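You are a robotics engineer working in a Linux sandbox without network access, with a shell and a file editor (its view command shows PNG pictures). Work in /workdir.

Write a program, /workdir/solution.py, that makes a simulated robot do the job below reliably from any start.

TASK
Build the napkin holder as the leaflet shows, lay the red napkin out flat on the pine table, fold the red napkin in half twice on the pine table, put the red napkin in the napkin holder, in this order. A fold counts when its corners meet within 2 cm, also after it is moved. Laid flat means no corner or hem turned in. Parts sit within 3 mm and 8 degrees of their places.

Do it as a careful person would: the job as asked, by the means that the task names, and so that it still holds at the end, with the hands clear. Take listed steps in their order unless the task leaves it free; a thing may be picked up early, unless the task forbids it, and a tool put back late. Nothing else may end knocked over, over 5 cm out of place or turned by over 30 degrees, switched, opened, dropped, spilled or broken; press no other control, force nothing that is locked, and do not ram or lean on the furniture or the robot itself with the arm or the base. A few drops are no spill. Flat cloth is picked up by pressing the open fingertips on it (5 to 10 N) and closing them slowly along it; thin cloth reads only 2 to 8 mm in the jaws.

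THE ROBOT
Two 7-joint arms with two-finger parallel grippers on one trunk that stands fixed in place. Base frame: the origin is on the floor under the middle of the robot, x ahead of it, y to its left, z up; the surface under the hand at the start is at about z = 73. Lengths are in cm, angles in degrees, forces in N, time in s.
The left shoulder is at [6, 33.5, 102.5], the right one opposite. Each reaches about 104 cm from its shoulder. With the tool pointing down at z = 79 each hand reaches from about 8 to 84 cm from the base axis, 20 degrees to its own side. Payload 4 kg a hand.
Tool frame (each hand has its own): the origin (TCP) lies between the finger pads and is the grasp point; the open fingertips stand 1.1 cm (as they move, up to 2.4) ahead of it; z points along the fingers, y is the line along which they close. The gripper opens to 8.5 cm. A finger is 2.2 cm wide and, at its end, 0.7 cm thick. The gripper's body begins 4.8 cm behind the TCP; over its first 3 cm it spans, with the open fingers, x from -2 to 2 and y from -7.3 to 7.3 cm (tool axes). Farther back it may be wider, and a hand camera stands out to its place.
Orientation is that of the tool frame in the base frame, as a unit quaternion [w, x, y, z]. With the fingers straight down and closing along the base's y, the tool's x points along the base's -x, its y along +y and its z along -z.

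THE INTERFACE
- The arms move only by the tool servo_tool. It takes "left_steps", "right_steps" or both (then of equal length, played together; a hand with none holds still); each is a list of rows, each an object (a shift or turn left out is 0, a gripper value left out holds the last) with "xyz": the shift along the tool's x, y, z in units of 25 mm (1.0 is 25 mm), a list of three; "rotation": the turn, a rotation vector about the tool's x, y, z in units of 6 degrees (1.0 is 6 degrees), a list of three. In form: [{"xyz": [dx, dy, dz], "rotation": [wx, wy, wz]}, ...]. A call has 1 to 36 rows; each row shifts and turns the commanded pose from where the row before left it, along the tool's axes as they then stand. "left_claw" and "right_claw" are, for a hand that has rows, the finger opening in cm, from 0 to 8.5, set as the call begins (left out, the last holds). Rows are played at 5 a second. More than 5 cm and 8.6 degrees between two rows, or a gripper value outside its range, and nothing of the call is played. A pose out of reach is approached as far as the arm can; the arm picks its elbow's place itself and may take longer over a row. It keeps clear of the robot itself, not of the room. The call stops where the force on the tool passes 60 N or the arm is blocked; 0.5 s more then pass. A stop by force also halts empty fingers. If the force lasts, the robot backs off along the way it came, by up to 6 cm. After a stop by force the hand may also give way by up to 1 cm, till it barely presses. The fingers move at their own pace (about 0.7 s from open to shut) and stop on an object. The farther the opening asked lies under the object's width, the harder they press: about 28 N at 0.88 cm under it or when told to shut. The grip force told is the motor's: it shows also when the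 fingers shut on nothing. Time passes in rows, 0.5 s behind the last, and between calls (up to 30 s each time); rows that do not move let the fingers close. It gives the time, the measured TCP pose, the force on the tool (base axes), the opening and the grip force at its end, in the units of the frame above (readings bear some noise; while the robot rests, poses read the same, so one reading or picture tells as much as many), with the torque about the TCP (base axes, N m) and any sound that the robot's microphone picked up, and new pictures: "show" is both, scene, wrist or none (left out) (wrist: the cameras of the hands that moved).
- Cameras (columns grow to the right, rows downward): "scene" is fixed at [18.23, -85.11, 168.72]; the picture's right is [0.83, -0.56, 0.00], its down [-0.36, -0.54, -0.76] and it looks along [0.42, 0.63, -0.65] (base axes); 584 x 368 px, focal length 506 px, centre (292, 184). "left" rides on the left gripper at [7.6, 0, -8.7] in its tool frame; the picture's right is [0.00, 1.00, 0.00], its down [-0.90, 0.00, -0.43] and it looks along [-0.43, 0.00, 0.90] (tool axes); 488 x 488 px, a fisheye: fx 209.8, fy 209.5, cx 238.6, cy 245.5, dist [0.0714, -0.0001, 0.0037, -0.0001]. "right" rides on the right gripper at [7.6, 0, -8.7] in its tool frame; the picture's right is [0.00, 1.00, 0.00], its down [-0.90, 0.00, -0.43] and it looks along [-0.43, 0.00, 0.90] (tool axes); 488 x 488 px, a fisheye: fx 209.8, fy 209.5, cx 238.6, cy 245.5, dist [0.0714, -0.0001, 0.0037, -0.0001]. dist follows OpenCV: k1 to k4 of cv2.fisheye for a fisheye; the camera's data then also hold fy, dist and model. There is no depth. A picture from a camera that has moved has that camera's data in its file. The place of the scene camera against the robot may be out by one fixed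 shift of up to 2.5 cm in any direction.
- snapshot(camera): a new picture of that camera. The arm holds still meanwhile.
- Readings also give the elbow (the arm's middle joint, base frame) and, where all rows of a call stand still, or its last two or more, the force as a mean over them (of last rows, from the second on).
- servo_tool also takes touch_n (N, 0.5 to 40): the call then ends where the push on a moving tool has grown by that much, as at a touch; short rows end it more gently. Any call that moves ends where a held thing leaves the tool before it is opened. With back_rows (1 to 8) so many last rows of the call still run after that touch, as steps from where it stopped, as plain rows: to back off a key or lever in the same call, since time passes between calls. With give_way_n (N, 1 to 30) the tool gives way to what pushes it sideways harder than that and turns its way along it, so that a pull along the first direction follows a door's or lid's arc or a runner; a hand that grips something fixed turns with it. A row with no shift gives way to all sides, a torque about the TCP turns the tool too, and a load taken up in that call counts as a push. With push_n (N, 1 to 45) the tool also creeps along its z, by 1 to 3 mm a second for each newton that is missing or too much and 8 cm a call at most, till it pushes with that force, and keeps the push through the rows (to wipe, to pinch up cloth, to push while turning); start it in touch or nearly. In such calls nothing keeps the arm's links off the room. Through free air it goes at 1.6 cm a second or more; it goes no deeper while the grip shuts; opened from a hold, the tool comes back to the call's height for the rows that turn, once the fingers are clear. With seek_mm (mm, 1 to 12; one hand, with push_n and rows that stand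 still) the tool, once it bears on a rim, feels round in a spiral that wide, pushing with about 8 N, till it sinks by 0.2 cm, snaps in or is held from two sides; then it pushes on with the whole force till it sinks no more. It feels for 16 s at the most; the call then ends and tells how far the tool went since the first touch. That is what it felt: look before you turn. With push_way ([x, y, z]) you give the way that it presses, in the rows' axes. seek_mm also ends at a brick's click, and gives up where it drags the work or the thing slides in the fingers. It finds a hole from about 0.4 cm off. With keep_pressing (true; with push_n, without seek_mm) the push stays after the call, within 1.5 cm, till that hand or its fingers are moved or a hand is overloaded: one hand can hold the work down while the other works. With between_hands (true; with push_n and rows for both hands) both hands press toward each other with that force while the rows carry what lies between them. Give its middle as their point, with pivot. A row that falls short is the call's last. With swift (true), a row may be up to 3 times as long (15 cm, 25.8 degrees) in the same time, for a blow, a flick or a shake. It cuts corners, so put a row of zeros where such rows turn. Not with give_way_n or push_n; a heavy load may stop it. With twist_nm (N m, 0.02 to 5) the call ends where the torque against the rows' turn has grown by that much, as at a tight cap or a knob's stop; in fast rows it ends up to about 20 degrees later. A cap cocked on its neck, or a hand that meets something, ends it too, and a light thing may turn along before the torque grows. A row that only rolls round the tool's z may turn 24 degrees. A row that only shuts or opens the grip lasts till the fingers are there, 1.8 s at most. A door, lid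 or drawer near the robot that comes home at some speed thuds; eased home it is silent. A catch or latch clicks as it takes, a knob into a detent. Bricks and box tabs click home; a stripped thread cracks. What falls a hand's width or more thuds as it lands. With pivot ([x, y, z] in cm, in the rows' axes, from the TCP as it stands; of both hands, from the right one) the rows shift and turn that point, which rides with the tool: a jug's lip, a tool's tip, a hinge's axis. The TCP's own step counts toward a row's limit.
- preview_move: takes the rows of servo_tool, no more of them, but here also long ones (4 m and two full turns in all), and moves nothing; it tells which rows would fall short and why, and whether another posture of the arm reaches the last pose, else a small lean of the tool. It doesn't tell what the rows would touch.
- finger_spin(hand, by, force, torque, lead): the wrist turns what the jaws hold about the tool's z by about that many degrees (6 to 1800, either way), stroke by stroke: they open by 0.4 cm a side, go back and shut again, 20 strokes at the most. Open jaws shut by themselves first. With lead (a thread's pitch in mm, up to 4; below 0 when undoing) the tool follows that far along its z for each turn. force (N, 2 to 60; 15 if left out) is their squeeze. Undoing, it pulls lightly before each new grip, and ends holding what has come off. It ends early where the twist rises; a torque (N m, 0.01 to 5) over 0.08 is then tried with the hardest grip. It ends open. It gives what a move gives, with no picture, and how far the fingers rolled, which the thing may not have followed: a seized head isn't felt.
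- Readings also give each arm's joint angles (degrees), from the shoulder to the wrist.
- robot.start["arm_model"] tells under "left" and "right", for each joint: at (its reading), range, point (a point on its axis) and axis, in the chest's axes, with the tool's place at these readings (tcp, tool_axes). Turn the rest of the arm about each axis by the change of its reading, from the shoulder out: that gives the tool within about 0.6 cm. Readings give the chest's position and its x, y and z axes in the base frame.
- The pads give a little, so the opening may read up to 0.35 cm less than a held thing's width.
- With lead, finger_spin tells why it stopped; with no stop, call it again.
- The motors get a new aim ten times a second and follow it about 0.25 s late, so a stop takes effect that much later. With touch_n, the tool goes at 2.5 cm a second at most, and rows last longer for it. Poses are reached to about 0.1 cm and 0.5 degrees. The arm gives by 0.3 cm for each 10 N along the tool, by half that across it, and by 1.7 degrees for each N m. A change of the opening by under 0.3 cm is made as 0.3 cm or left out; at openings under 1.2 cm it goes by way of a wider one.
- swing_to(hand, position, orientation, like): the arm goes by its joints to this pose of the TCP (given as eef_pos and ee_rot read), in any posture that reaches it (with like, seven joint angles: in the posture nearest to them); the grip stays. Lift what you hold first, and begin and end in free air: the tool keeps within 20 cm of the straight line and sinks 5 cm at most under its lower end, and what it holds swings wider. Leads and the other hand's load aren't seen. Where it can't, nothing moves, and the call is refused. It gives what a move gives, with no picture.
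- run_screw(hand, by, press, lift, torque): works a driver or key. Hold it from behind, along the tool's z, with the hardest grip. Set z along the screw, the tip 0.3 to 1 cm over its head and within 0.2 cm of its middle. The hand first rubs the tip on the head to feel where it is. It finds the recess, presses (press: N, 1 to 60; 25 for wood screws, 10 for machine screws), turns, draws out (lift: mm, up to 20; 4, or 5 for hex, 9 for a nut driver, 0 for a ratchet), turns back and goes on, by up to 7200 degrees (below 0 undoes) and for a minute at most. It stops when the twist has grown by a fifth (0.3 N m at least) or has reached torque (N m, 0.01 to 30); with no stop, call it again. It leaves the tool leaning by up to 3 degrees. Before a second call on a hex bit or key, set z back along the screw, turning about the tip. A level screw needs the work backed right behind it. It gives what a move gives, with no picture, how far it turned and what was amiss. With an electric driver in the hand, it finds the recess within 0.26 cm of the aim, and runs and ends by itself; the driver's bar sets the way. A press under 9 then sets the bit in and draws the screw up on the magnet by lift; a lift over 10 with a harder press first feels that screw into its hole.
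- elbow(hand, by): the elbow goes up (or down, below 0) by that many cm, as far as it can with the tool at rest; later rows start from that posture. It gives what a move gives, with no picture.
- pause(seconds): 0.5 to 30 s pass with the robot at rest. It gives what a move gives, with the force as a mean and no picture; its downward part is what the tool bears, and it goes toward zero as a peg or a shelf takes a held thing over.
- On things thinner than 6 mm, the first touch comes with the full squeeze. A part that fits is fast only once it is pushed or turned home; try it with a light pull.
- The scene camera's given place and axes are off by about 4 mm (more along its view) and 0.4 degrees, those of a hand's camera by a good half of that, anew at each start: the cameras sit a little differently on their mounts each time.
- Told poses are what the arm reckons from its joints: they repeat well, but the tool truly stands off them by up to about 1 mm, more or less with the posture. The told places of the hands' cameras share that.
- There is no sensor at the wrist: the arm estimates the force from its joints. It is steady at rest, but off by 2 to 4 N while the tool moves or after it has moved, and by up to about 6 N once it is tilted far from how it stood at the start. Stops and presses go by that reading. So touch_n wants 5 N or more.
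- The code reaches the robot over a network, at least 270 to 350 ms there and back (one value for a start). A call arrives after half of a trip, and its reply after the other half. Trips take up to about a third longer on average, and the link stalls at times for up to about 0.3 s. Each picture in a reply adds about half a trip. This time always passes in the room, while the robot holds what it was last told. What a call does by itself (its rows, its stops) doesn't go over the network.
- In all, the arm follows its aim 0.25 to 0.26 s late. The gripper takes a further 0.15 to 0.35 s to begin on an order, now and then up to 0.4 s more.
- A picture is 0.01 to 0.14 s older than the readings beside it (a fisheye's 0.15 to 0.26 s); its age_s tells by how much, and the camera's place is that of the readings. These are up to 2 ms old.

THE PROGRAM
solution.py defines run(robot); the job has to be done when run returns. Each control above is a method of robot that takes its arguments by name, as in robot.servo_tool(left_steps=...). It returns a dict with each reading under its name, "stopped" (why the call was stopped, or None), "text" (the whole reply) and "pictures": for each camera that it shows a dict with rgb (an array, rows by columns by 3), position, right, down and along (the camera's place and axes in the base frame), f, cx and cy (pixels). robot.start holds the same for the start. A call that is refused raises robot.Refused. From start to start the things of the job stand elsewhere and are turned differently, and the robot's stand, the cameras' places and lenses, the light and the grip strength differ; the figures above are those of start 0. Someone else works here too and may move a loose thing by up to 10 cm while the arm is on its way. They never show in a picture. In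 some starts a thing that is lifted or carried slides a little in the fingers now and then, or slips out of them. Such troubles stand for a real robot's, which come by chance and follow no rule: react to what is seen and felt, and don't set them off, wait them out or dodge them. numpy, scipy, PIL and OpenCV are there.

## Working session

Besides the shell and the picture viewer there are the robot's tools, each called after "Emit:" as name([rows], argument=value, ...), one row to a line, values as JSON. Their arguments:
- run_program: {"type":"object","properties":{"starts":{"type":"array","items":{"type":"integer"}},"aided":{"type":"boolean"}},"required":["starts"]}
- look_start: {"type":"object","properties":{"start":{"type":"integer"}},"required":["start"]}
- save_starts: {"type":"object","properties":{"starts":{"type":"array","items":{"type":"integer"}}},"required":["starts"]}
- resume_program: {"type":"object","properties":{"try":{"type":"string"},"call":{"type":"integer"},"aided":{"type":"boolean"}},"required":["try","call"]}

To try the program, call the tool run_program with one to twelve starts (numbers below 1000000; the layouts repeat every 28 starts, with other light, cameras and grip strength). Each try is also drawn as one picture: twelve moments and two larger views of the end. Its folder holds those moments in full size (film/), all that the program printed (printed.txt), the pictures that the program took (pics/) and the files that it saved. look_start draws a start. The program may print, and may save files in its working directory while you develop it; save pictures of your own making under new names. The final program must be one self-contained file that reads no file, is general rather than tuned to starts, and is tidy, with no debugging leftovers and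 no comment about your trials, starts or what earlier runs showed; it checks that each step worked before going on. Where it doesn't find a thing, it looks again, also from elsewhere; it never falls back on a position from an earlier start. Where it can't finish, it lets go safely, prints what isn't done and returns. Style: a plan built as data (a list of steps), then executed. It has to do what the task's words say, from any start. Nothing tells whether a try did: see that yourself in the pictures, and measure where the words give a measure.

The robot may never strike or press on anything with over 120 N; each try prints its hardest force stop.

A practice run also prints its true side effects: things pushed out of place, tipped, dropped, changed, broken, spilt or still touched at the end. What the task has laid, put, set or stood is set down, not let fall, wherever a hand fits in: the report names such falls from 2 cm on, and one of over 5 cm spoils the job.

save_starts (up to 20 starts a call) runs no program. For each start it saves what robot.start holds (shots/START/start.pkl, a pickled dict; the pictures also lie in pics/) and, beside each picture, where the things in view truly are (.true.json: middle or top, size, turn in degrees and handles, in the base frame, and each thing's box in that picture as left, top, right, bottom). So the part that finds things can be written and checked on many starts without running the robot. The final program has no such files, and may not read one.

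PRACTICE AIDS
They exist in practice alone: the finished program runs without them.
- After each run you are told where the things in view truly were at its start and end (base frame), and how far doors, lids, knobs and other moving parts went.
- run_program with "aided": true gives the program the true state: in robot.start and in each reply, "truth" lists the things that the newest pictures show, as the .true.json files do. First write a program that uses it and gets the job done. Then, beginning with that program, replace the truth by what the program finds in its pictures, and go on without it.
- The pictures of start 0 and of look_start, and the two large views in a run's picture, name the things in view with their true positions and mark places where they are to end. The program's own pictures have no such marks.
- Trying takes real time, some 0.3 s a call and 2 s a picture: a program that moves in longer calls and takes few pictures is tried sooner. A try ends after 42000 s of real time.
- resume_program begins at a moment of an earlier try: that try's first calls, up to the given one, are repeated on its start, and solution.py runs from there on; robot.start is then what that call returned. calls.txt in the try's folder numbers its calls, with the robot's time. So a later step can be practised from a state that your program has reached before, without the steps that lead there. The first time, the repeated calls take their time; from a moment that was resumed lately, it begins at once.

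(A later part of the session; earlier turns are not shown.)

```bash
cd /workdir && cat solution.py; cat src/a_base.py src/b_rig.py
```

```text
exec(open('/workdir/dev/off.py').read())
import os
START=int(os.getcwd().split('start')[-1].split('_')[0])
def run(robot):
    global SPY
    SPY=spy=Spy(robot); rig=Rig(spy); b=dev_builder(rig,spy); s=Folder(rig,b)
    FREE.update({0:dict(height=3),8:dict(height=4.5,pull=0.4),9:dict(height=6,run=17),20:dict(height=6,over=1.0,bias=0.3),22:dict(height=4.5,over=1.0,run=17,pull=0.4),25:dict(height=8,bias=0.3,pull=0.4)}[START])
    try:
        s.fetch(s.look(s.spot(8,34))); sp=s.lay_flat(); y=s.table.yaw
        assert s.fold_once(sp); sp=s.look(s.spot(-25,39),73.3,103); dbg_fold('F1',0)
        assert s.fold_again(sp,y+90); sp=s.look(s.spot(-25,37),73.4,100); dbg_fold('F2',0)
        s.clamp(s.jut(sp,y-45,3.0,True)); s.carry(); dbg_look(Spread([v:=s.view_from(b.holder.point(-3,3),100)],b.holder.middle,76),v); dbg_fold('END',0)
    except Exception as e: print(repr(e))
"""Builds the napkin holder, lays the red napkin flat, folds it twice and puts it in the holder.

Lengths are in cm and angles in degrees; places are in the robot's base frame.
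"""
import copy
import itertools
from dataclasses import dataclass, replace
from functools import cached_property

import cv2
import numpy as np
from scipy import ndimage, optimize
from scipy.spatial.transform import Rotation

TABLE_Z = 73.0
HANDS = ("left", "right")
OTHER = {"left": "right", "right": "left"}
SHOULDER = {"left": np.array([6.0, 33.5, 102.5]), "right": np.array([6.0, -33.5, 102.5])}
UPPER_ARM, FOREARM, WRIST_TO_TCP = 42.1, 31.4, 31.0
WRIST_REACH = 72.3
WIDE = 8.5
UP = np.array([0.0, 0.0, 1.0])
DOWN = np.diag([-1.0, 1.0, -1.0])


class Trouble(Exception):
    """A step can't be finished."""


# ---------------------------------------------------------------- geometry

def unit(v):
    v = np.asarray(v, float)
    return v / max(np.linalg.norm(v), 1e-9)


def norm(v):
    return float(np.linalg.norm(v))


def heading(v):
    return float(np.degrees(np.arctan2(v[1], v[0])))


def toward(angle):
    """The level unit vector with that heading."""
    return np.array([np.cos(np.radians(angle)), np.sin(np.radians(angle)), 0.0])


def wrap(angle, period=360.0):
    return (angle + period / 2) % period - period / 2


def at(xy, z):
    return np.array([xy[0], xy[1], z], float)


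def turn(axis, angle):
    return Rotation.from_rotvec(unit(axis) * np.radians(angle)).as_matrix()


def rotation(vector):
    """The rotation matrix of a rotation vector in degrees."""
    return Rotation.from_rotvec(np.radians(vector)).as_matrix()


def rotation_vector(R):
    return np.degrees(Rotation.from_matrix(R).as_rotvec())


def attitude(yaw, lean=0.0, lean_heading=0.0):
    """Tool axes: fingers down, camera toward `yaw`, then the fingers swung out toward `lean_heading`."""
    return turn(toward(lean_heading - 90), lean) @ turn(UP, yaw + 180) @ DOWN


def split_attitude(R):
    """The yaw and the lean (a level rotation vector) that `attitude` would build R from."""
    axis = np.cross(-UP, R[:, 2])
    lean = unit(axis) * np.degrees(np.arctan2(norm(axis), -R[2, 2]))
    return heading((rotation(-lean) @ R)[:, 0]), lean


def wrist_of(p, R):
    return np.asarray(p) - WRIST_TO_TCP * R[:, 2]


def stretch(hand, p, R):
    """How far the wrist is from the shoulder at this tool pose."""
    return norm(wrist_of(p, R) - SHOULDER[hand])


def bearing(hand, p):
    return heading(np.asarray(p)[:2] - SHOULDER[hand][:2])


def wrist_bend(hand, p, R):
    """The angle between the forearm and the fingers, with the elbow up."""
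    reach = stretch(hand, p, R)
    out = (wrist_of(p, R) - SHOULDER[hand]) / reach
    along = min((reach ** 2 + FOREARM ** 2 - UPPER_ARM ** 2) / (2 * reach), FOREARM)
    forearm = along * out - np.sqrt(max(FOREARM ** 2 - along ** 2, 0)) * unit(UP - out[2] * out)
    return float(np.degrees(np.arccos(np.clip(unit(forearm) @ R[:, 2], -1, 1))))


def reachable(hand, p, R, reach=WRIST_REACH):
    roll = wrap(split_attitude(R)[0] - bearing(hand, wrist_of(p, R)))
    return 30 < stretch(hand, p, R) <= reach and abs(roll) < 150 and wrist_bend(hand, p, R) < 112


def drawn_in(hand, p, R):
    """The point itself or, if the arm is too short for it, the nearest one at its height toward the shoulder."""
    p = np.array(p, float)
    while stretch(hand, p, R) > WRIST_REACH + 0.5 and norm((wrist_of(p, R) - SHOULDER[hand])[:2]) > 1:
        p -= 0.2 * toward(bearing(hand, wrist_of(p, R)))
    return p


def lean_to_reach(hand, p, yaw, lean_heading, least=0.0, reach=WRIST_REACH - 2):
    """The attitude with the least lean toward that heading with which the hand reaches p, or None."""
    for lean in np.arange(least, 66.0, 1.0):
        R = attitude(yaw, lean, lean_heading)
        if stretch(hand, p, R) <= reach:
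            return R
    return None


def fingertip(opening):
    """How far ahead of the TCP the fingertips stand."""
    return float(np.sqrt(5.69 ** 2 - (opening / 2 - 0.54) ** 2) - 3.21)


def gripper_boxes(opening):
    """Fingertip, pad, link, knuckles, body and camera as boxes (low and high corner) on the tool's +y side."""
    inner, tip = opening / 2, fingertip(opening)
    return np.array([[(-1.1, inner, tip - 3.9), (1.1, inner + 0.8, tip)],
                     [(-1.1, inner, tip - 3.9), (1.1, inner + 1.3, tip - 2.0)],
                     [(-1.4, inner, tip - 7.0), (1.4, inner + 2.7, tip - 3.9)],
                     [(-2.0, -7.3, -7.8), (2.0, 7.3, -4.5)],
                     [(-4.5, -4.5, -32.0), (4.5, 4.5, -7.8)],
                     [(3.0, -3.0, -14.0), (10.0, 3.0, -7.0)]])


def gripper_gaps(points, boxes):
    """The distance of points (in the tool's axes) from the gripper; negative inside it."""
    points = np.stack([points[..., 0], np.abs(points[..., 1]), points[..., 2]], -1)[..., None, :]
    return np.maximum(boxes[:, 0] - points, points - boxes[:, 1]).max(-1).min(-1)


# ---------------------------------------------------------------- the arms

PARK = {"left": (np.array([45.0, 45.0, 102.0]), attitude(10, 10, 10)),
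        "right": (np.array([48.0, -35.0, 100.0]), attitude(0, 10, 0))}
ELBOW_UP = (0, 15, 0, 95, 0, 60)


class Rig:
    """Absolute moves and pictures on top of the robot's relative rows."""

    def __init__(self, robot):
        self.robot = robot
        self.reading = robot.start
        self.mounts = {hand: np.zeros(6) for hand in HANDS}
        self.cameras = {}
        for hand in HANDS:
            (p, R), (origin, axes) = self.pose(hand), told_pose(robot.start["pictures"][hand])
            self.cameras[hand] = (origin - p) @ R, R.T @ axes

    def call(self, control, **arguments):
        reply = getattr(self.robot, control)(**arguments)
        if "left_eef_pos" in reply:
            self.reading = reply
        return reply

    def pose(self, hand):
        w, x, y, z = self.reading[hand + "_ee_rot"]
        return np.array(self.reading[hand + "_eef_pos"], float), Rotation.from_quat([x, y, z, w]).as_matrix()

    def place(self, hand):
        return self.pose(hand)[0]

    def opening(self, hand):
        return self.reading[hand + "_width"]

    def force(self, hand):
        return np.array(self.reading[hand + "_contact_force"], float)

    def joints(self, hand):
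        return np.array(self.reading[hand + "_joint angles"], float)

    def _wound_yaw(self, hand):
        """The present yaw, with the whole turns that keep the last joint's stop out of any yaw change."""
        p, R = self.pose(hand)
        roll = self.joints(hand)[6] * (-1 if hand == "left" else 1)
        guess = bearing(hand, wrist_of(p, R)) + roll
        return guess + wrap(split_attitude(R)[0] - guess)

    def paths(self, ways, step, swivel):
        """Row-by-row poses through each hand's waypoints; the hands pass their waypoints together."""
        keys = {}
        for hand, way in ways.items():
            p, R = self.pose(hand)
            keys[hand] = [np.r_[p, self._wound_yaw(hand), split_attitude(R)[1]]]
            for p, goal in way:
                R = R if goal is None else goal
                yaw, lean = split_attitude(R)
                last, middle = keys[hand][-1][3], bearing(hand, wrist_of(p, R))
                near = abs(wrap(yaw - last)) < 40
                keys[hand].append(np.r_[p, last + wrap(yaw - last) if near else middle + wrap(yaw - middle), lean])
        poses = {hand: [self.pose(hand)] for hand in ways}
        for k in range(len(next(iter(ways.values())))):
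            legs = {hand: keys[hand][k + 1] - keys[hand][k] for hand in ways}
            count = int(max(max(norm(d[:3]) / step, (abs(d[3]) + norm(d[4:])) / swivel) for d in legs.values())) + 1
            for hand, i in itertools.product(ways, range(1, count + 1)):
                key = keys[hand][k] + legs[hand] * i / count
                poses[hand].append((key[:3], rotation(key[4:]) @ attitude(key[3])))
        return poses

    @staticmethod
    def rows(poses):
        return [{"xyz": (R0.T @ (p1 - p0) / 2.5).tolist(), "rotation": (rotation_vector(R0.T @ R1) / 6).tolist()}
                for (p0, R0), (p1, R1) in zip(poses, poses[1:])]

    def follow(self, ways, step=4.0, swivel=8.0, claws=None, **options):
        """Moves the hands through their waypoints (place, attitude or None); tells why it stopped, if it did."""
        poses = self.paths(ways, step, swivel)
        rows = {hand: self.rows(poses[hand]) for hand in ways}
        claws = {hand + "_claw": float(width) for hand, width in (claws or {}).items()}
        for first in range(0, len(next(iter(rows.values()))), 36):
            steps = {hand + "_steps": part[first:first + 36] for hand, part in rows.items()}
            stopped = self.call("servo_tool", **steps, **claws, **options)["stopped"]
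            if stopped:
                return stopped
        if not any(self.off(hand, poses[hand][-1]) for hand in ways) or "push_n" in options:
            return None
        return "fell short"

    def off(self, hand, pose):
        p, R = self.pose(hand)
        return norm(p - pose[0]) > 1.0 or norm(rotation_vector(R.T @ pose[1])) > 4

    def move(self, hand, p, R=None, claw=None, **options):
        return self.follow({hand: [(np.asarray(p, float), R)]}, claws=None if claw is None else {hand: claw}, **options)

    def shift(self, hand, by, **options):
        return self.move(hand, self.place(hand) + by, **options)

    def stay(self, hands, count=1, claw=None, **options):
        """Rows that stand still, for the fingers to move or the tool to press."""
        for hand in hands:
            options[hand + "_steps"] = [{"xyz": [0, 0, 0]}] * count
            if claw is not None:
                options[hand + "_claw"] = float(claw)
        return self.call("servo_tool", **options)["stopped"]

    def over(self, hand, p, R, height):
        """Waypoints that go up, across with the TCP at `height` at least, and down to a pose."""
        here, now = self.pose(hand)
        way = [(drawn_in(hand, at(here, height), now), now)] if here[2] < height - 1 else []
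        way += [(drawn_in(hand, at(p, height), R), R)] if p[2] < height - 1 else []
        return way + [(drawn_in(hand, p, R), R)]

    def travel(self, hand, p, R, height=88.0, claw=None):
        return self.follow({hand: self.over(hand, p, R, height)}, claws=None if claw is None else {hand: claw})

    def swing(self, hand, p, R, posture):
        """Takes the arm to a pose in free air, with its first six joints as near to these angles as they can be."""
        x, y, z, w = Rotation.from_matrix(R).as_quat()
        roll = wrap(split_attitude(R)[0] - bearing(hand, wrist_of(p, R))) * (-1 if hand == "left" else 1)
        try:
            self.call("swing_to", hand=hand, position=np.asarray(p).tolist(), orientation=[w, x, y, z], like=[*posture, roll])
        except self.robot.Refused as e:
            dbg('swing refused', str(e)[:150])
            self.travel(hand, p, R)

    def unwind(self, hand):
        """Gives the arm its elbow-up posture again, if it has drifted far from it."""
        joints = self.joints(hand)
        if min(joints[1], joints[5]) < -5 or np.abs(joints[[0, 2, 4]]).max() > 95:
            self.travel(hand, *PARK[hand], height=95)
            self.swing(hand, *PARK[hand], ELBOW_UP)

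    def view(self, hand):
        """A picture from the hand's camera, taken at rest."""
        picture = self.call("snapshot", camera=hand)["pictures"][hand]
        origin, axes = told_pose(picture)
        R = axes @ self.cameras[hand][1].T
        return View(picture, (origin - R @ self.cameras[hand][0], R), self.opening(hand), self.mounts[hand])

    def look_down(self, hand, camera, yaw=None, lean=15.0, claw=None):
        """Takes a picture with the camera at this place, or as near to it as the arm goes."""
        self.unwind(hand)
        out = bearing(hand, camera)
        R = attitude(out if yaw is None else yaw, lean, out)
        self.travel(hand, camera - R @ self.cameras[hand][0], R, claw=claw)
        return self.view(hand)
```

```bash
cd /workdir && cat src/h_napkin.py src/i_cloth.py
```

```text
# ---------------------------------------------------------------- seeing the napkin

CLOTH_Z = TABLE_Z + 0.15
CHECK = 3.9
SIDE = 8 * CHECK
TABLE_EDGE, TABLE_END = -42.0, 58.7


def across(v):
    """The level vector a quarter turn to the left."""
    return np.array([-v[1], v[0]])


def crossing(way, point, other_way, other_point):
    """Where two level lines meet."""
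    return point + way * np.linalg.lstsq(np.column_stack([way, -other_way]), other_point - point, rcond=None)[0][0]


@dataclass(eq=False)
class Corner:
    """A pointed place of the napkin's outline; `sides` lead away from it, the cloth to the left of the first."""
    tip: np.ndarray
    sides: np.ndarray
    gap: float = 0.0
    plain: float = 0.0

    def point(self, a, b):
        return self.tip + a * self.sides[0] + b * self.sides[1]


class Spread:
    """The napkin as seen from above, on the table's level."""

    def __init__(self, views, middle, z=CLOTH_Z):
        self.grid, self.z = Grid(middle, 40, 0.125), z
        points = self.grid.points(z)
        nearness = np.array([(view.sample(view.clear, points) > 0.9) / np.linalg.norm(points - view.origin, axis=-1)
                             for view in views])
        self.seen = nearness.max(0) > 0
        self.redness = np.choose(nearness.argmax(0), [view.sample(view.redness, points) for view in views]) * self.seen
        full = np.median(np.r_[self.redness[self.redness > 0.4], 1.0])
        red = cv2.morphologyEx(np.uint8(self.redness > 0.3 * full), cv2.MORPH_OPEN, disc(1))
        outlines = cv2.findContours(cv2.morphologyEx(red, cv2.MORPH_CLOSE, disc(6)), cv2.RETR_EXTERNAL,
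                                    cv2.CHAIN_APPROX_NONE)[0]
        outline = max(outlines, key=cv2.contourArea, default=np.zeros((1, 1, 2), np.int32))
        self.cloth = cv2.drawContours(np.zeros(self.grid.shape, np.float32), [outline], 0, 1, -1)
        self.area = self.cloth.sum() * self.grid.cell ** 2
        self.outline = self.evenly(self.grid.xy(outline[:, 0, ::-1]))
        ground = cv2.morphologyEx(self.redness, cv2.MORPH_CLOSE, disc(5))
        self.lines = np.clip((ground - self.redness) / np.maximum(0.5 * ground, 0.2), 0, 1) * self.cloth

    @staticmethod
    def evenly(points):
        """A closed line, smoothed, as points a millimetre apart that run anticlockwise."""
        points = ndimage.gaussian_filter1d(points, 1.5, axis=0, mode="wrap")
        if cv2.contourArea(np.float32(points), oriented=True) < 0:
            points = points[::-1]
        run = np.r_[0, np.cumsum(np.linalg.norm(np.diff(points, axis=0), axis=1))]
        return np.column_stack([np.interp(np.arange(0, run[-1] + 0.05, 0.1), run, values) for values in points.T])

    def value(self, image, xy):
        return ndimage.map_coordinates(image, np.moveaxis(self.grid.cells(xy), -1, 0), order=1, output=float)

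    @property
    def middle(self):
        return self.grid.xy(np.argwhere(self.cloth).mean(0))

    @property
    def in_full_view(self):
        rim = self.outline[:, None] + np.array([toward(angle)[:2] for angle in range(0, 360, 90)])
        return self.area > 60 and self.value(self.seen, rim).min() > 0.5

    def inside(self, margin):
        """Points on the cloth at least this far from its outline."""
        return self.grid.xy(np.argwhere(cv2.erode(self.cloth, disc(int(margin / self.grid.cell))))[::5])

    @cached_property
    def points(self):
        """All pointed places of the outline, those most like a flat corner of the napkin first."""
        ahead, behind = (np.roll(self.outline, -shift, 0) - self.outline for shift in (25, -25))
        angle = np.degrees(np.arctan2(ahead[:, 0] * behind[:, 1] - ahead[:, 1] * behind[:, 0], np.sum(ahead * behind, 1)))
        angle = ndimage.gaussian_filter1d(angle % 360, 2, mode="wrap")
        peaks = np.flatnonzero((angle == ndimage.minimum_filter1d(angle, 41, mode="wrap")) & (angle < 135))
        return sorted(map(self.corner_at, peaks), key=lambda corner: -corner.plain)

    def corner_at(self, index):
        runs = [self.outline.take(index + way * np.arange(7, 36), 0, mode="wrap") for way in (1, -1)]
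        sides = np.array([unit(run[-10:].mean(0) - run[:10].mean(0)) for run in runs])
        tip = crossing(sides[0], runs[0].mean(0), sides[1], runs[1].mean(0))
        if norm(tip - self.outline[index]) > 1.5:
            return Corner(self.outline[index], sides, 1.5)
        corner = Corner(tip, sides, np.linalg.norm(self.outline - tip, axis=1).min())
        corner.plain = self.plainness(corner)
        return corner

    def plainness(self, corner):
        """From 0 to 1, how much a corner looks like one whole check that lies flat, with bare table round it."""
        steps = np.arange(-1.0, 5.6, 0.1)
        a, b = np.meshgrid(steps, steps, indexing="ij")
        xy = corner.point(a[..., None], b[..., None])
        lines, cloth, seen = (self.value(image, xy) for image in (self.lines, self.cloth, self.seen))
        score = np.exp(-(corner.sides[0] @ corner.sides[1] / 0.4) ** 2 - (corner.gap / 1.0) ** 2) * seen.mean() ** 4
        for image in (lines, lines.T):
            ridge = ndimage.maximum_filter1d(image[:, (steps > 0.7) & (steps < 5.2)], 4, axis=0).mean(1)
            score *= np.max(np.minimum(ridge / 0.8, 1) * np.exp(-((steps - CHECK + 0.1) / 0.9) ** 4))
        inner = (np.minimum(a, b) > 0.6) & (np.maximum(a, b) < 2.8)
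        outer = (np.minimum(a, b) < -0.5) & (np.maximum(a, b) < 4)
        return float(score * np.exp(-5 * lines[inner].mean()) * (1 - cloth[outer].mean()))

    @cached_property
    def box(self):
        """The corners, anticlockwise, of the four straight lines that best follow the outline."""
        box = cv2.boxPoints(cv2.minAreaRect(np.float32(self.outline))).astype(float)
        for _ in range(2):
            ways = [unit(side) for side in np.roll(box, -1, 0) - box]
            nearest = np.argmin([np.abs((self.outline - start) @ across(way)) for start, way in zip(box, ways)], 0)
            if np.bincount(nearest, minlength=4).min() < 20:
                break
            lines = [cv2.fitLine(np.float32(self.outline[nearest == k]) * 5, cv2.DIST_HUBER, 0, 0.01, 0.01).reshape(2, 2)
                     for k in range(4)]
            box = np.array([crossing(*lines[k - 1], *lines[k]) for k in range(4)]) / 5
        return box

    @property
    def lengths(self):
        return np.linalg.norm(np.roll(self.box, -1, 0) - self.box, axis=1)

    @property
    def dents(self):
        """For each corner of the box, how far the outline near it strays from the box."""
        box = np.float32(self.box)
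        strays = np.abs([cv2.pointPolygonTest(box, point, True) for point in self.outline.tolist()])
        distances = np.linalg.norm(self.outline - self.box[:, None], axis=-1)
        return np.maximum(distances.min(1), (strays * (distances == distances.min(0))).max(1))

    @cached_property
    def square(self):
        """Where the corners would be if all of the napkin lay as its visible checks do."""
        sides = np.roll(self.box, -1, 0) - self.box
        rough = np.degrees(np.angle(np.sum((sides @ (1, 1j)) ** 4))) / 4
        on_lines, cloth = (self.grid.xy(np.argwhere(image > 0.5)[::3]) for image in (self.lines, self.cloth))

        def beat(angle):
            return np.exp(2j * np.pi * (on_lines @ toward(angle)[:2]) / CHECK).sum()

        yaw = max(rough + np.arange(-12, 12, 0.5), key=lambda angle: abs(beat(angle)) + abs(beat(angle + 90)))
        axes, middle = np.array([toward(yaw)[:2], toward(yaw + 90)[:2]]), []
        for axis in axes:
            along = cloth @ axis
            nearest = along.mean() + wrap(np.angle(beat(heading(axis))) / (2 * np.pi) * CHECK - along.mean(), CHECK)
            middle.append(min(nearest + CHECK * np.array([0, -1, 1]), key=lambda m: np.sum(np.abs(along - m) > SIDE / 2 + 0.4)))
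        return (middle + SIDE / 2 * np.array([(1, 1), (-1, 1), (-1, -1), (1, -1)])) @ axes

    def shortfall(self):
        """The point of the whole napkin's rim that is farthest from any cloth, and the outline's point nearest to it."""
        rim = np.concatenate(np.linspace(self.square, np.roll(self.square, -1, 0), 12, endpoint=False))
        distances = np.linalg.norm(rim[:, None] - self.outline, axis=-1)
        worst = np.argmax(distances.min(1))
        return rim[worst], self.outline[distances[worst].argmin()]

    def is_box(self, short, long, slack):
        """Whether the outline is a clean rectangle of this size."""
        return np.abs(np.sort(self.lengths) - (short, short, long, long)).max() < slack and self.dents.max() < slack

    @property
    def is_flat(self):
        return self.is_box(SIDE - 0.3, SIDE - 0.3, 1.1) and norm(np.subtract(*self.shortfall())) < 1.4

    @property
    def is_folded(self):
        return self.is_box(SIDE / 2, SIDE, 4) or self.is_box(SIDE / 2, SIDE / 2, 4)

    def lies_as_in(self, view):
        """Whether another picture shows cloth just inside this outline and none just outside it."""
        ways = np.roll(self.outline, -5, 0) - np.roll(self.outline, 5, 0)
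        inward = np.c_[-ways[:, 1], ways[:, 0], 0 * ways[:, 0]] / np.linalg.norm(ways, axis=1)[:, None]
        inner, outer = (np.c_[self.outline, np.full(len(ways), self.z)] + side * inward for side in (1.0, -1.3))
        seen = np.minimum(view.sample(view.clear, inner), view.sample(view.clear, outer)) > 0.9
        seen &= np.linalg.norm(inner - view.origin, axis=1) < 2.2 * (view.origin[2] - self.z)
        agree = view.sample(view.redness, inner) - view.sample(view.redness, outer) > 0.25
        dbg('lies', seen.sum(), round(agree[seen].mean(), 2))
        return np.sum(agree & seen) >= 0.45 * seen.sum()

    def hems(self):
        """Places along the outline, as straight `Corner`s, scored by how much they look like a flat hem."""
        along, inward = np.meshgrid(np.arange(-2.5, 2.6, 0.1), np.arange(0.6, 4.8, 0.1), indexing="ij")
        for index in range(0, len(self.outline), 15):
            run = self.outline.take(index + np.arange(-20, 21), 0, mode="wrap")
            way = unit(run[-1] - run[0])
            hem = Corner(run[20], np.array([way, across(way)]))
            lines = self.value(self.lines, hem.point(along[..., None], inward[..., None]))
            rung = ndimage.maximum_filter1d(lines[:, :24], 4, axis=0).mean(1).max()
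            rail = ndimage.maximum_filter1d(lines[:, 26:], 4, axis=1).mean(0).max()
            bend = np.abs((run - run.mean(0)) @ across(way)).max()
            hem.plain = rung * rail * np.exp(-5 * max(lines[:, :24].mean() - 0.15, 0) - (bend / 0.5) ** 2)
            yield hem


def table_edge(view, middle, inward, half):
    """A point on the table's edge near `middle` and the heading from there on to the table; None if no edge shows."""
    best = (12.0, None)
    us, vs = np.arange(-7, 7, 0.15), np.arange(-half, half, 0.5)
    for yaw in inward + np.arange(-6, 6.1, 0.25):
        points = at(middle, TABLE_Z) + us[:, None, None] * toward(yaw) + vs[:, None] * toward(yaw + 90)
        sharp, soft = (ndimage.gaussian_filter1d(view.sample(view.rgb, points)[..., 0], blur, axis=0, order=1) / 0.15
                       for blur in (2, 8))
        seen = ndimage.minimum_filter1d(view.sample(view.clear, points), 9, axis=0) > 0.9
        score = np.sum((sharp - soft) * seen, 1) / np.maximum(seen.sum(1), 30)
        if score.max() > best[0]:
            best = (score.max(), (at(middle, TABLE_Z) + us[score.argmax()] * toward(yaw), yaw))
    return best[1]


# ---------------------------------------------------------------- handling cloth

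PINCH, BITE = 4.0, 2.8
WORK_MIDDLE = (-20.0, 37.0)
LANE = WORK_MIDDLE[1]
FAR_ROW = -6.0
OVERSHOOT, SLACK = 2.0, 7.0
SWAYS = rotation([(roll, pitch, 0) for pitch, roll in sorted(itertools.product(range(-60, 61, 2), range(-45, 46, 3)),
                                                             key=lambda sway: sway[0] ** 2 + 4 * sway[1] ** 2)])


@dataclass(eq=False)
class Hold:
    """Where the fingers stand, and the line along which they close, to pinch up cloth near a point of its edge."""
    point: np.ndarray
    closing: np.ndarray
    worth: float = 0.0
    edge: np.ndarray = None


def touching(xy, R, opening, z=TABLE_Z):
    """The TCP's place at which the lowest edge of the fingertips touches a level at this point."""
    low = fingertip(opening) * R[:, 2] - 1.1 * np.clip(R[2, 0] / 0.15, -1, 1) * R[:, 0]
    tips = block((-1.1, 1.1), (-opening / 2 - 0.7, opening / 2 + 0.7), [fingertip(opening)]) @ R.T
    return at(np.asarray(xy)[:2] - low[:2], z - tips[:, 2].min())


def gripper_points(p, R, opening):
    boxes = [block(*(np.linspace(low, high, 4) for low, high in box.T)) for box in gripper_boxes(opening)]
    points = np.concatenate(boxes)
    return np.r_[points, points * (1, -1, 1)] @ R.T + p


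def apart(left, right):
    """Whether the hands keep clear of each other at these poses, with the arms uncrossed."""
    gap = gripper_gaps((gripper_points(*left, PINCH) - right[0]) @ right[1], gripper_boxes(PINCH)).min()
    order = wrap(bearing("right", wrist_of(*left)) - bearing("right", wrist_of(*right)))
    beyond = norm((wrist_of(*left) - SHOULDER["right"])[:2]) - norm((wrist_of(*right) - SHOULDER["right"])[:2])
    return gap > 2.5 and (order > 5 or beyond > 15 and order > -14)


def downward(R):
    return (-UP @ R).tolist()


def swayed(hand, tip, R, yaw):
    """The pose with the shut fingertips at a point, swayed from R, by choice along `yaw`, no more than reach needs."""
    attitudes = turn(UP, yaw) @ SWAYS @ turn(UP, -yaw) @ R
    wrists = tip - (WRIST_TO_TCP + fingertip(0)) * attitudes[:, :, 2]
    reach = np.linalg.norm(wrists - SHOULDER[hand], axis=1)
    R = attitudes[np.max([reach - WRIST_REACH + 2, 33 - reach, 25 - wrists[:, 0], 0 * reach], 0).argmin()]
    return tip - fingertip(0) * R[:, 2], R


class Bar:
    """Both hands with cloth between them, moved as one by stages: their middle in the table's axes, height, heading."""

    def __init__(self, rig, table):
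        self.rig, self.table = rig, table
        left, right = self.tips()
        self.width, yaw = norm(left - right), heading(left - right) - 90
        self.attitudes = {hand: turn(UP, -yaw) @ rig.pose(hand)[1] for hand in HANDS}
        self.stage = np.array([*table.local((left + right) / 2), left[2] - TABLE_Z, wrap(yaw - table.yaw)])

    def tips(self):
        return [p + fingertip(0) * R[:, 2] for p, R in map(self.rig.pose, HANDS)]

    def pose(self, hand, u, v, height, angle):
        yaw = self.table.yaw + angle
        tip = self.table.point(u, v, TABLE_Z + height) + toward(yaw + (90 if hand == "left" else -90)) * self.width / 2
        return swayed(hand, tip, turn(UP, yaw) @ self.attitudes[hand], yaw)

    def go(self, *stages, **options):
        way = []
        for stage in np.array(stages, float):
            count = int(max(abs(stage[3] - self.stage[3]) / 15, norm(stage[:3] - self.stage[:3]) / 10)) + 1
            way, self.stage = way + list(np.linspace(self.stage, stage, count + 1)[1:]), stage
        stopped = self.rig.follow({hand: [self.pose(hand, *stage) for stage in way] for hand in HANDS}, **options)
        if stopped: dbg('STOP', stopped[:60], self.stage)
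        return stopped

    def lift(self, height, **options):
        return self.go((*self.stage[:2], height, self.stage[3]), **options)

    def stretch(self, width):
        """Draws the hands apart to that width, or till the cloth is taut."""
        if width > self.width:
            self.width = width
            if self.go(self.stage, step=0.3, touch_n=5):
                self.width = norm(np.subtract(*self.tips())) - 0.8


class Hands:
    """Pinching, pressing and dragging cloth on the table beside the holder."""

    def __init__(self, rig, builder):
        self.rig, self.builder = rig, builder

    @cached_property
    def table(self):
        frame = self.builder.frame
        for place in ((-26, 35), (-20, 28), (-32, 40)):
            if edge := table_edge(self.view_from(frame.point(*place)), frame.point(TABLE_EDGE, 35), frame.yaw, 20):
                point, yaw = edge
                return Holder((point - TABLE_EDGE * toward(yaw) - 35 * toward(yaw + 90))[:2], yaw)
        raise Trouble("the table's edge isn't to be seen")

    def spot(self, u, v):
        return self.table.point(u, v)[:2]

    def way(self, angle):
        return toward(self.table.yaw + angle)[:2]

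    def view_from(self, xy, height=110.0):
        """A picture from the left hand's camera, with the right hand out of the way."""
        rig, frame = self.rig, self.builder.frame
        aside = drawn_in("right", frame.point(-22, -20, 98), attitude(15, 10, 15))
        if rig.place("right")[1] > aside[1] + 2:
            rig.travel("right", aside, attitude(15, 10, 15), height=92)
        rig.unwind("right")
        cramped = max(38 - norm((at(xy, 0) - SHOULDER["left"])[:2]), 0)
        return rig.look_down("left", at(xy, height) + cramped * toward(frame.yaw), frame.yaw, lean=7, claw=WIDE)

    def look(self, around=None, z=CLOTH_Z, height=110.0):
        """The napkin, seen whole from above."""
        spots = [self.spot(*place) for place in (WORK_MIDDLE, (8, 34), (-20, 10), (20, 40))]
        spots = ([] if around is None else [around]) + spots
        for _ in range(7):
            middle = spots.pop(0)
            view = self.view_from(middle - self.way(0), height)
            spread = Spread([view], middle, z)
            dbg_look(spread, view)
            if spread.in_full_view and norm(spread.middle - middle) < 10:
                return spread
            spots, height = [spread.middle] + spots if spread.area > 30 else spots + [middle], 110.0
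        raise Trouble("the napkin isn't to be seen")

    def stands(self, hand, xy, closing, opening=PINCH):
        """(cost, place, attitude) for either way round to set both fingertips down at a point, where in reach."""
        obstacles, found = self.builder.obstacles(), []
        obstacles = obstacles[np.linalg.norm(obstacles[:, :2] - xy, axis=1) < 32]
        for yaw in heading(closing) + np.array([-90, 90]):
            for lean in sorted(range(-25, 46, 5), key=abs):
                R = attitude(yaw, lean, yaw)
                p = touching(xy, R, opening)
                room = gripper_gaps((obstacles - p) @ R, gripper_boxes(opening)).min(initial=9)
                if room > 0.6 and all(reachable(hand, p + lift * UP, R, WRIST_REACH - 0.7) for lift in (0, 3)):
                    found.append(((lean / 25) ** 2 + (wrap(yaw - bearing(hand, p)) / 90) ** 2, p, R))
                    break
        return sorted(found, key=lambda stand: stand[0])

    def plan_pair(self, pair, opening=PINCH):
        """Each hand's pose at its hold, such that the hands can then turn to stand side by side, or None."""
        spin, options = wrap(self.table.yaw + 90 - heading(pair[0].point - pair[1].point)), []
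        for hand, hold, side in zip(HANDS, pair, (90, -90)):
            middle = bearing(hand, self.spot(*WORK_MIDDLE) + 15 * self.way(side))
            options.append([(cost + ((wrap(split_attitude(R)[0] - middle) + spin) / 100) ** 4, (p, R))
                            for cost, p, R in self.stands(hand, hold.point, hold.closing, opening)])
        plans = [(left[0] + right[0], {"left": left[1], "right": right[1]})
                 for left, right in itertools.product(*options) if apart(left[1], right[1])]
        return min(plans, key=lambda plan: plan[0], default=(0, None))[1]

    def hover(self, hand, p, R, opening):
        return self.rig.follow({hand: self.rig.over(hand, p + 4 * UP, R, 88.0)}, claws={hand: opening})

    def press(self, hand, p, R, force):
        """Sets the hovering fingertips down where `touching` has put them, and presses."""
        self.rig.move(hand, p + 0.7 * UP, R, step=1.5)
        self.rig.stay([hand], 5, push_n=force, push_way=downward(R))

    def has_cloth(self, hand):
        return self.rig.opening(hand) > 0.1

    def pinch_up(self, spread, poses, opening=PINCH, force=7.0, widths=(0.1, 2.0)):
        """Pinches up the cloth with each of the hands, if it still lies as seen; tells whether they all have it."""
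        rig = self.rig
        if any(self.hover(hand, *pose, opening) for hand, pose in poses.items()) or not spread.lies_as_in(rig.view("left")):
            self.rise(poses)
            return False
        for hand, (p, R) in poses.items():
            self.press(hand, p, R, force)
        rig.stay(poses, 4, claw=0, push_n=force)
        rig.follow({hand: [(rig.place(hand) + UP, None)] for hand in poses}, step=1)
        dbg('pinched', [rig.opening(hand) for hand in poses])
        if all(widths[0] < rig.opening(hand) < widths[1] for hand in poses):
            return True
        self.release(poses, opening)
        return False

    def rise(self, hands, by=8.0):
        poses = {hand: self.rig.pose(hand) for hand in hands}
        self.rig.follow({hand: [(p + 2 * UP, R), (drawn_in(hand, p + by * UP, R), R)] for hand, (p, R) in poses.items()},
                        step=2.5)

    def release(self, hands, opening=PINCH):
        self.rig.stay(hands, 4, claw=opening)
        self.rise(hands)

    def fetch(self, spread):
        """Slides the napkin to where both hands reach it."""
        by = self.spot(*WORK_MIDDLE) - spread.middle
        corners = [corner.point(3.5, 3.5) for corner in spread.points if corner.plain > 0.4]
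        ahead = [point for point in corners if unit(point - spread.middle) @ unit(by) > 0.3]
        inner = sorted(spread.inside(2.75), key=lambda point: 2 * abs((point - spread.middle) @ across(by)) - point @ by)
        for point in ahead + inner[::5]:
            for _, p, R in self.stands("left", point, across(toward(bearing("left", point))), 0.0):
                if reachable("left", p + at(by, 0), R):
                    self.hover("left", p, R, 0.0)
                    self.press("left", p, R, 6.0)
                    self.rig.shift("left", at(by, 0), step=1.8, push_n=6.0, push_way=downward(R))
                    self.rise(["left"])
                    return
        raise Trouble("the napkin is out of reach")


class Spreader(Hands):
    """Lifts the napkin by one hem, lays it with that hem over the table's front edge and draws it back."""

    def holds(self, spread):
        found = []
        for corner in spread.points:
            inward = unit(corner.sides.sum(0))
            tip = corner.tip + corner.gap * inward * (corner.plain < 0.25)
            worth = 0.5 + 2 * corner.plain
            if corner.sides[0] @ corner.sides[1] > 0.6:
                found.append(Hold(tip + BITE * inward, inward, worth, tip))
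            else:
                found += [Hold(tip + BITE * side + 1.0 * sign * across(side), side, worth, tip)
                          for side, sign in zip(corner.sides, (1, -1))]
        return found + [Hold(hem.point(0, BITE), hem.sides[1], 0.8 * hem.plain, hem.tip) for hem in spread.hems()]

    def pairs(self, spread, facing):
        """Pairs of holds for the left and the right hand, the most promising first."""
        def promise(left, right):
            span = left.edge - right.edge
            inward = -across(unit(span))
            offsets = (spread.outline - right.edge) @ inward
            overhang = min(-offsets.min(), offsets.max() + 12 * (facing is None))
            square = abs(left.closing @ inward) + abs(right.closing @ inward)
            wanted = 0 if facing is None else 3 * unit((left.edge + right.edge) / 2 - middle) @ facing
            return (left.worth + right.worth + min(norm(span), 29) / 12 - max(norm(span) - 32, 0) / 2
                    - overhang / 8 + square / 2 + wanted)

        middle = spread.middle
        pairs = [pair for pair in itertools.permutations(self.holds(spread), 2)
                 if norm(pair[0].point - pair[1].point) > 12 and unit(pair[0].point - pair[1].point) @ self.way(110) > -0.1]
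        return sorted(((promise(*pair), pair) for pair in pairs), key=lambda item: -item[0])

    def lay_over_edge(self):
        """Lifts the pinched napkin, pulls it taut and lays it toward the robot."""
        bar = Bar(self.rig, self.table)
        u, v, _, angle = bar.stage
        bar.go((u, v, 12, angle), (-18, (v + LANE) / 2, 32, angle), (-16, LANE, 33, 0), step=2.5)
        bar.stretch(SIDE - 2.2)
        bar.go((0, LANE, 32, 0), (-3, LANE, 27, 0), (-9, LANE, 23, 0), (-22, LANE, 13, 0), step=2.0)
        both = all(map(self.has_cloth, HANDS))
        bar.go((TABLE_EDGE - OVERSHOOT, LANE, 2.2, 0) if both else (TABLE_EDGE + 8, LANE, 1, 0), step=2.0)
        self.release(HANDS)
        return both

    def draw_back(self, spread):
        """Presses on the napkin's far corners, lets it down over the edge a little and draws it on to the table."""
        points = [max(spread.inside(1.75), key=lambda point: point @ self.way(angle)) for angle in (40, -40)]
        rows = self.table.local(points)[:, 0]
        by, slack = self.way(0) * (FAR_ROW - rows.max()), self.way(0) * np.clip(rows.min() - TABLE_EDGE - 6, 0, SLACK)
        poses = {}
        for hand, point in zip(HANDS, points):
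            stands = self.stands(hand, point + by, across(toward(bearing(hand, point + by))), 0.0)
            if not stands or not reachable(hand, stands[0][1] - at(by, 0), stands[0][2]):
                return self.fetch(spread)
            poses[hand] = stands[0][1] - at(by, 0), stands[0][2]
        if not apart(*poses.values()):
            return self.fetch(spread)
        for hand in HANDS:
            self.hover(hand, *poses[hand], 0.0)
            self.press(hand, *poses[hand], 6.0)
        for shift in (-slack, slack + by):
            self.rig.follow({hand: [(self.rig.place(hand) + at(shift, 0), None)] for hand in HANDS}, step=1.5, push_n=6.0)
            if shift @ self.way(0) < 0: dbg_scene('slack')
        self.rise(HANDS)

    def shake_out(self, spread):
        """Lifts the top layer by one corner, so that the napkin falls open, and lays it toward the robot."""
        for corner in spread.points:
            inward = unit(corner.sides.sum(0))
            for _, p, R in self.stands("left", corner.tip + 3.6 * inward, inward, 3.0)[:1]:
                if self.pinch_up(spread, {"left": (p, R)}, 3.0, 6.0):
                    stages = ((-18, 46), (-6, 46), (-8, 38), (-20, 18), (-36, 1.2))
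                    tips = [p + 10 * UP] + [self.table.point(u, LANE, TABLE_Z + height) for u, height in stages]
                    self.rig.follow({"left": [swayed("left", tip, R, self.table.yaw) for tip in tips]}, step=2.5)
                    self.release(["left"])
                return
        self.fetch(spread)

    def spread_once(self, spread, facing=None):
        pairs = self.pairs(spread, facing)
        far = norm(spread.middle - self.spot(*WORK_MIDDLE)) > 14
        for promise, pair in pairs[:80 * (not far)]:
            if poses := self.plan_pair(pair):
                dbg_pair(pair)
                if self.pinch_up(spread, poses) and self.lay_over_edge():
                    self.draw_back(self.look(self.spot(-29, LANE)))
                return
        self.fetch(spread)

    def lay_flat(self):
        """Works on the napkin till it lies flat within both hands' reach."""
        turns = 0
        for attempt in range(16):
            spread = self.look()
            if spread.is_flat and norm(spread.middle - self.spot(*WORK_MIDDLE)) < 10:
                return spread
            if spread.is_flat or norm(spread.middle - self.spot(*WORK_MIDDLE)) > 14:
                self.fetch(spread)
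            elif spread.is_folded or attempt in (7, 12):
                self.shake_out(spread)
            elif spread.area < 0.8 * SIDE ** 2:
                self.spread_once(spread)
            else:
                turns += 1
                self.spread_once(spread, self.way(-90 if turns % 4 else 0))
        raise Trouble("the napkin won't lie flat")
```

Emit:
run_program(starts=[0,8,9,20,22,25], aided=true)

```text
start 0: the program ran to its end; ended at 331 s after 143 calls; force stops 0; side effects: none; picture: runs/040_start0/film.png
truly, at the start (base frame, cm): napkin holder middle [71.3, -5.6, 75.0], turned -99.0 degrees; long picket fence middle [77.6, -35.0, 76.3], turned 72.0 degrees; long picket fence middle [74.9, -29.2, 76.3], turned -99.0 degrees; long picket fence middle [69.8, -28.4, 76.3], turned -99.0 degrees; turned green tree middle [62.5, -31.9, 77.4], turned 30.0 degrees; turned green tree middle [66.7, -40.5, 76.2], turned 153.0 degrees; turned green tree middle [52.2, -18.6, 76.2], turned 127.0 degrees; turned green tree middle [56.4, -25.2, 77.4], turned 179.0 degrees; red napkin middle [89.1, 25.2, 74.4], its own corners [[91.4, 28.7, 73.1], [98.2, 23.6, 74.1], [93.4, 14.5, 73.3], [77.2, 32.9, 73.2]], 34% lying open; pine table top [64.9, -26.4, 73.0], turned -100.0 degrees; napkin holder top [71.3, -5.6, 75.8], turned -99.0 degrees; brown project board middle [70.0, -13.8, 73.6], turned -99.0 degrees
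truly, at the end (base frame, cm): napkin holder middle [71.3, -5.6, 75.0], turned -99.0 degrees; long picket fence middle [77.6, -35.0, 76.3], turned 72.0 degrees; long picket fence middle [74.9, -29.2, 76.3], turned -99.0 degrees; long picket fence middle [69.8, -28.4, 76.3], turned -99.0 degrees; turned green tree middle [62.5, -31.9, 77.4], turned 30.0 degrees; turned green tree middle [66.7, -40.5, 76.2], turned 153.0 degrees; turned green tree middle [52.2, -18.6, 76.2], turned 127.0 degrees; turned green tree middle [56.4, -25.2, 77.4], turned 179.0 degrees; red napkin middle [73.2, -7.5, 76.7], its own corners [[78.8, -15.3, 75.9], [69.5, 7.2, 75.9], [74.0, -20.5, 75.8], [70.0, -1.4, 75.9]], 36% lying open; pine table top [64.9, -26.4, 73.0], turned -100.0 degrees; napkin holder top [71.3, -5.6, 75.8], turned -99.0 degrees; brown project board middle [70.0, -13.8, 73.6], turned -99.0 degrees; napkin holder leaflet middle [96.3, -18.8, 86.3], turned -100.0 degrees; green t-shirt middle [71.0, -64.9, 76.3], its own corners (two of the hem, then the upper outer ends) [[64.5, -64.4, 73.1], [69.3, -64.8, 73.1], [72.6, -75.3, 73.1], [67.0, -56.8, 73.1]], the middle of its top edge [78.5, -67.6, 73.2], 19% lying open

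start 8: the program ran to its end; ended at 112 s after 49 calls; force stops 0; side effects: none; picture: runs/040_start8/film.png
truly, at the start (base frame, cm): napkin holder middle [66.1, -6.8, 75.0], turned -89.0 degrees; long picket fence middle [76.5, -41.9, 73.6], turned 163.0 degrees; long picket fence middle [63.2, -43.1, 75.1], turned -17.0 degrees; long picket fence middle [66.4, -27.4, 76.3], turned -113.0 degrees; turned green tree middle [74.7, -31.6, 77.4], turned 13.0 degrees; turned green tree middle [60.3, -33.5, 77.4], turned 37.0 degrees; turned green tree middle [45.5, -32.0, 76.2], turned 172.0 degrees; turned green tree middle [54.9, -24.3, 77.4], turned -127.0 degrees; red napkin middle [71.9, 26.6, 74.7], its own corners [[75.7, 28.3, 73.0], [77.5, 20.5, 73.1], [70.6, 19.1, 73.0], [63.1, 38.8, 73.1]], 35% lying open; pine table top [63.5, -28.2, 73.0], turned -89.0 degrees; napkin holder top [66.1, -6.8, 75.8], turned -89.0 degrees; brown project board middle [66.3, -15.1, 73.6], turned -89.0 degrees
truly, at the end (base frame, cm): napkin holder middle [66.1, -6.8, 75.0], turned -89.0 degrees; long picket fence middle [76.5, -41.9, 73.6], turned 163.0 degrees; long picket fence middle [63.2, -43.1, 75.1], turned -17.0 degrees; long picket fence middle [66.4, -27.4, 76.3], turned -113.0 degrees; turned green tree middle [74.7, -31.6, 77.4], turned 13.0 degrees; turned green tree middle [60.3, -33.5, 77.4], turned 37.0 degrees; turned green tree middle [45.5, -32.0, 76.2], turned 172.0 degrees; turned green tree middle [54.9, -24.3, 77.4], turned -127.0 degrees; red napkin middle [28.3, 28.8, 70.9], its own corners [[45.1, 39.8, 73.1], [37.3, 9.9, 73.1], [22.3, 18.0, 58.1], [21.7, 47.4, 66.5]], 66% lying open; pine table top [63.5,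 -28.2, 73.0], turned -89.0 degrees; napkin holder top [66.1, -6.8, 75.8], turned -89.0 degrees; brown project board middle [66.3, -15.1, 73.6], turned -89.0 degrees
Trouble("the napkin isn't to be seen")

start 9: the program ran to its end; ended at 113 s after 51 calls; force stops 0; side effects: none; picture: runs/040_start9/film.png
truly, at the start (base frame, cm): napkin holder middle [62.5, -2.6, 75.0], turned -87.0 degrees; long picket fence middle [76.3, -24.7, 76.3], turned -87.0 degrees; long picket fence middle [71.1, -24.9, 76.3], turned -87.0 degrees; long picket fence middle [62.0, -31.5, 76.3], turned -165.0 degrees; turned green tree middle [77.2, -40.9, 74.3], turned -1.0 degrees; turned green tree middle [59.3, -22.6, 77.4], turned 110.0 degrees; turned green tree middle [42.6, -24.1, 76.2], turned -164.0 degrees; turned green tree middle [46.6, -14.9, 76.2], turned -57.0 degrees; red napkin middle [74.1, 35.9, 74.7], its own corners [[76.6, 38.3, 73.1], [82.1, 32.9, 73.6], [71.5, 30.0, 73.1], [66.7, 46.8, 73.1]], 30% lying open; pine table top [61.0, -23.5, 73.0], turned -89.0 degrees; napkin holder top [62.5, -2.6, 75.8], turned -87.0 degrees; brown project board middle [63.0, -10.9, 73.6], turned -87.0 degrees
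truly, at the end (base frame, cm): napkin holder middle [62.5, -2.6, 75.0], turned -87.0 degrees; long picket fence middle [76.3, -24.7, 76.3], turned -87.0 degrees; long picket fence middle [71.1, -24.9, 76.3], turned -87.0 degrees; long picket fence middle [62.0, -31.5, 76.3], turned -165.0 degrees; turned green tree middle [77.2, -40.9, 74.3], turned -1.0 degrees; turned green tree middle [59.3, -22.6, 77.4], turned 110.0 degrees; turned green tree middle [42.6, -24.1, 76.2], turned -164.0 degrees; turned green tree middle [46.6, -14.9, 76.2], turned -57.0 degrees; red napkin middle [30.2, 31.7, 72.4], its own corners [[44.6, 47.7, 73.1], [45.0, 16.4, 73.1], [21.0, 17.0, 67.2], [19.7, 46.6, 66.7]], 79% lying open; pine table top [61.0, -23.5, 73.0], turned -89.0 degrees; napkin holder top [62.5, -2.6, 75.8], turned -87.0 degrees; brown project board middle [63.0, -10.9, 73.6], turned -87.0 degrees
Trouble("the napkin isn't to be seen")

start 20: the program ran to its end; ended at 328 s after 138 calls; force stops 0; side effects: none; picture: runs/040_start20/film.png
truly, at the start (base frame, cm): napkin holder middle [70.7, -9.8, 75.0], turned -85.0 degrees; long picket fence middle [86.6, -38.8, 76.3], turned 105.0 degrees; long picket fence middle [67.6, -37.8, 76.3], turned -160.0 degrees; long picket fence middle [76.3, -38.6, 76.3], turned 77.0 degrees; turned green tree middle [71.8, -29.2, 77.4], turned 150.0 degrees; turned green tree middle [70.3, -46.4, 76.2], turned 39.0 degrees; turned green tree middle [58.2, -28.2, 77.4], turned -66.0 degrees; turned green tree middle [55.6, -37.8, 76.2], turned 157.0 degrees; red napkin middle [76.3, 32.7, 74.6], its own corners [[79.4, 35.7, 73.1], [82.3, 28.3, 73.9], [74.1, 24.1, 73.1], [70.4, 44.3, 73.1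]], 32% lying open; pine table top [69.5, -31.3, 73.0], turned -85.0 degrees; napkin holder top [70.7, -9.8, 75.8], turned -85.0 degrees
truly, at the end (base frame, cm): napkin holder middle [70.7, -9.8, 75.0], turned -85.0 degrees; long picket fence middle [86.6, -38.8, 76.3], turned 105.0 degrees; long picket fence middle [67.6, -37.8, 76.3], turned -160.0 degrees; long picket fence middle [76.3, -38.6, 76.3], turned 77.0 degrees; turned green tree middle [71.8, -29.2, 77.4], turned 150.0 degrees; turned green tree middle [70.3, -46.4, 76.2], turned 39.0 degrees; turned green tree middle [58.2, -28.2, 77.4], turned -66.0 degrees; turned green tree middle [55.6, -37.8, 76.2], turned 157.0 degrees; red napkin middle [70.6, -9.6, 76.1], its own corners [[63.3, -2.4, 75.9], [63.0, -3.2, 75.9], [63.4, -2.7, 75.9], [62.9, -3.1, 76.5]], 25% lying open; pine table top [69.5, -31.3, 73.0], turned -85.0 degrees; napkin holder top [70.7, -9.8, 75.8], turned -85.0 degrees; brown project board middle [71.5, -18.1, 73.6], turned -85.0 degrees; napkin holder leaflet middle [97.8, -15.7, 86.3], turned -85.0 degrees

start 22: the program ran to its end; ended at 151 s after 61 calls; force stops 0; side effects: none; picture: runs/040_start22/film.png
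truly, at the start (base frame, cm): napkin holder middle [72.1, -11.5, 75.0], turned -94.0 degrees; long picket fence middle [66.9, -38.8, 76.3], turned 118.0 degrees; long picket fence middle [78.9, -30.6, 76.3], turned -1.0 degrees; long picket fence middle [76.9, -46.9, 73.6], turned 162.0 degrees; turned green tree middle [73.8, -35.1, 77.4], turned -111.0 degrees; turned green tree middle [66.1, -46.8, 76.2], turned 56.0 degrees; turned green tree middle [54.0, -23.2, 76.2], turned 72.0 degrees; turned green tree middle [50.8, -31.0, 76.2], turned -42.0 degrees; red napkin middle [88.5, 22.4, 74.4], its own corners [[91.2, 25.4, 73.0], [95.7, 18.2, 73.4], [91.0, 9.9, 73.3], [78.3, 32.1, 73.2]], 34% lying open; pine table top [67.3, -32.5, 73.0], turned -94.0 degrees; napkin holder top [72.1, -11.5, 75.8], turned -94.0 degrees; brown project board middle [71.4, -19.8, 73.6], turned -94.0 degrees
truly, at the end (base frame, cm): napkin holder middle [72.1, -11.5, 75.0], turned -94.0 degrees; long picket fence middle [66.9, -38.8, 76.3], turned 118.0 degrees; long picket fence middle [78.9, -30.6, 76.3], turned -1.0 degrees; long picket fence middle [76.9, -46.9, 73.6], turned 162.0 degrees; turned green tree middle [73.8, -35.1, 77.4], turned -111.0 degrees; turned green tree middle [66.1, -46.8, 76.2], turned 56.0 degrees; turned green tree middle [54.0, -23.2, 76.2], turned 72.0 degrees; turned green tree middle [50.8, -31.0, 76.2], turned -42.0 degrees; red napkin middle [53.9, 27.6, 73.2], its own corners [[68.5, 42.3, 73.3], [66.7, 11.0, 73.1], [38.4, 13.2, 73.2], [41.9, 44.6, 73.1]], 88% lying open; napkin holder top [72.1, -11.5, 75.8], turned -94.0 degrees; brown project board middle [71.4, -19.8, 73.6], turned -94.0 degrees; carton leaflet middle [81.0,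 73.1, 86.3], turned -94.0 degrees
AssertionError()

start 25: the program ran to its end; ended at 109 s after 49 calls; force stops 0; side effects: napkin is still touched; picture: runs/040_start25/film.png
truly, at the start (base frame, cm): napkin holder middle [63.3, -0.6, 75.0], turned -87.0 degrees; long picket fence middle [73.6, -23.9, 76.3], turned 28.0 degrees; long picket fence middle [60.3, -22.9, 76.3], turned 100.0 degrees; long picket fence middle [66.5, -23.2, 76.3], turned -87.0 degrees; turned green tree middle [70.1, -38.4, 74.3], turned -170.0 degrees; turned green tree middle [61.2, -36.3, 76.2], turned 165.0 degrees; turned green tree middle [54.5, -19.2, 77.4], turned -30.0 degrees; turned green tree middle [45.9, -25.3, 76.2], turned 12.0 degrees; red napkin middle [67.9, 32.5, 74.5], its own corners [[70.3, 36.4, 73.1], [75.3, 29.3, 73.4], [72.6, 20.1, 73.1], [56.8, 39.3, 73.1]], 34% lying open; pine table top [61.2, -22.0, 73.0], turned -87.0 degrees; napkin holder top [63.3, -0.6, 75.8], turned -87.0 degrees; brown project board middle [63.7, -8.8, 73.6], turned -87.0 degrees
truly, at the end (base frame, cm): napkin holder middle [63.3, -0.6, 75.0], turned -87.0 degrees; long picket fence middle [73.6, -23.9, 76.3], turned 28.0 degrees; long picket fence middle [60.3, -22.9, 76.3], turned 100.0 degrees; long picket fence middle [66.5, -23.2, 76.3], turned -87.0 degrees; turned green tree middle [70.1, -38.4, 74.3], turned -170.0 degrees; turned green tree middle [61.2, -36.3, 76.2], turned 165.0 degrees; turned green tree middle [54.5, -19.2, 77.4], turned -30.0 degrees; turned green tree middle [45.9, -25.3, 76.2], turned 12.0 degrees; red napkin middle [28.1, 35.0, 72.5], its own corners [[42.3, 50.0, 74.4], [43.1, 19.4, 73.1], [18.5,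 20.3, 65.5], [13.5, 47.3, 73.9]], 83% lying open; pine table top [61.2, -22.0, 73.0], turned -87.0 degrees; napkin holder top [63.3, -0.6, 75.8], turned -87.0 degrees; brown project board middle [63.7, -8.8, 73.6], turned -87.0 degrees
Trouble("the napkin isn't to be seen")
```

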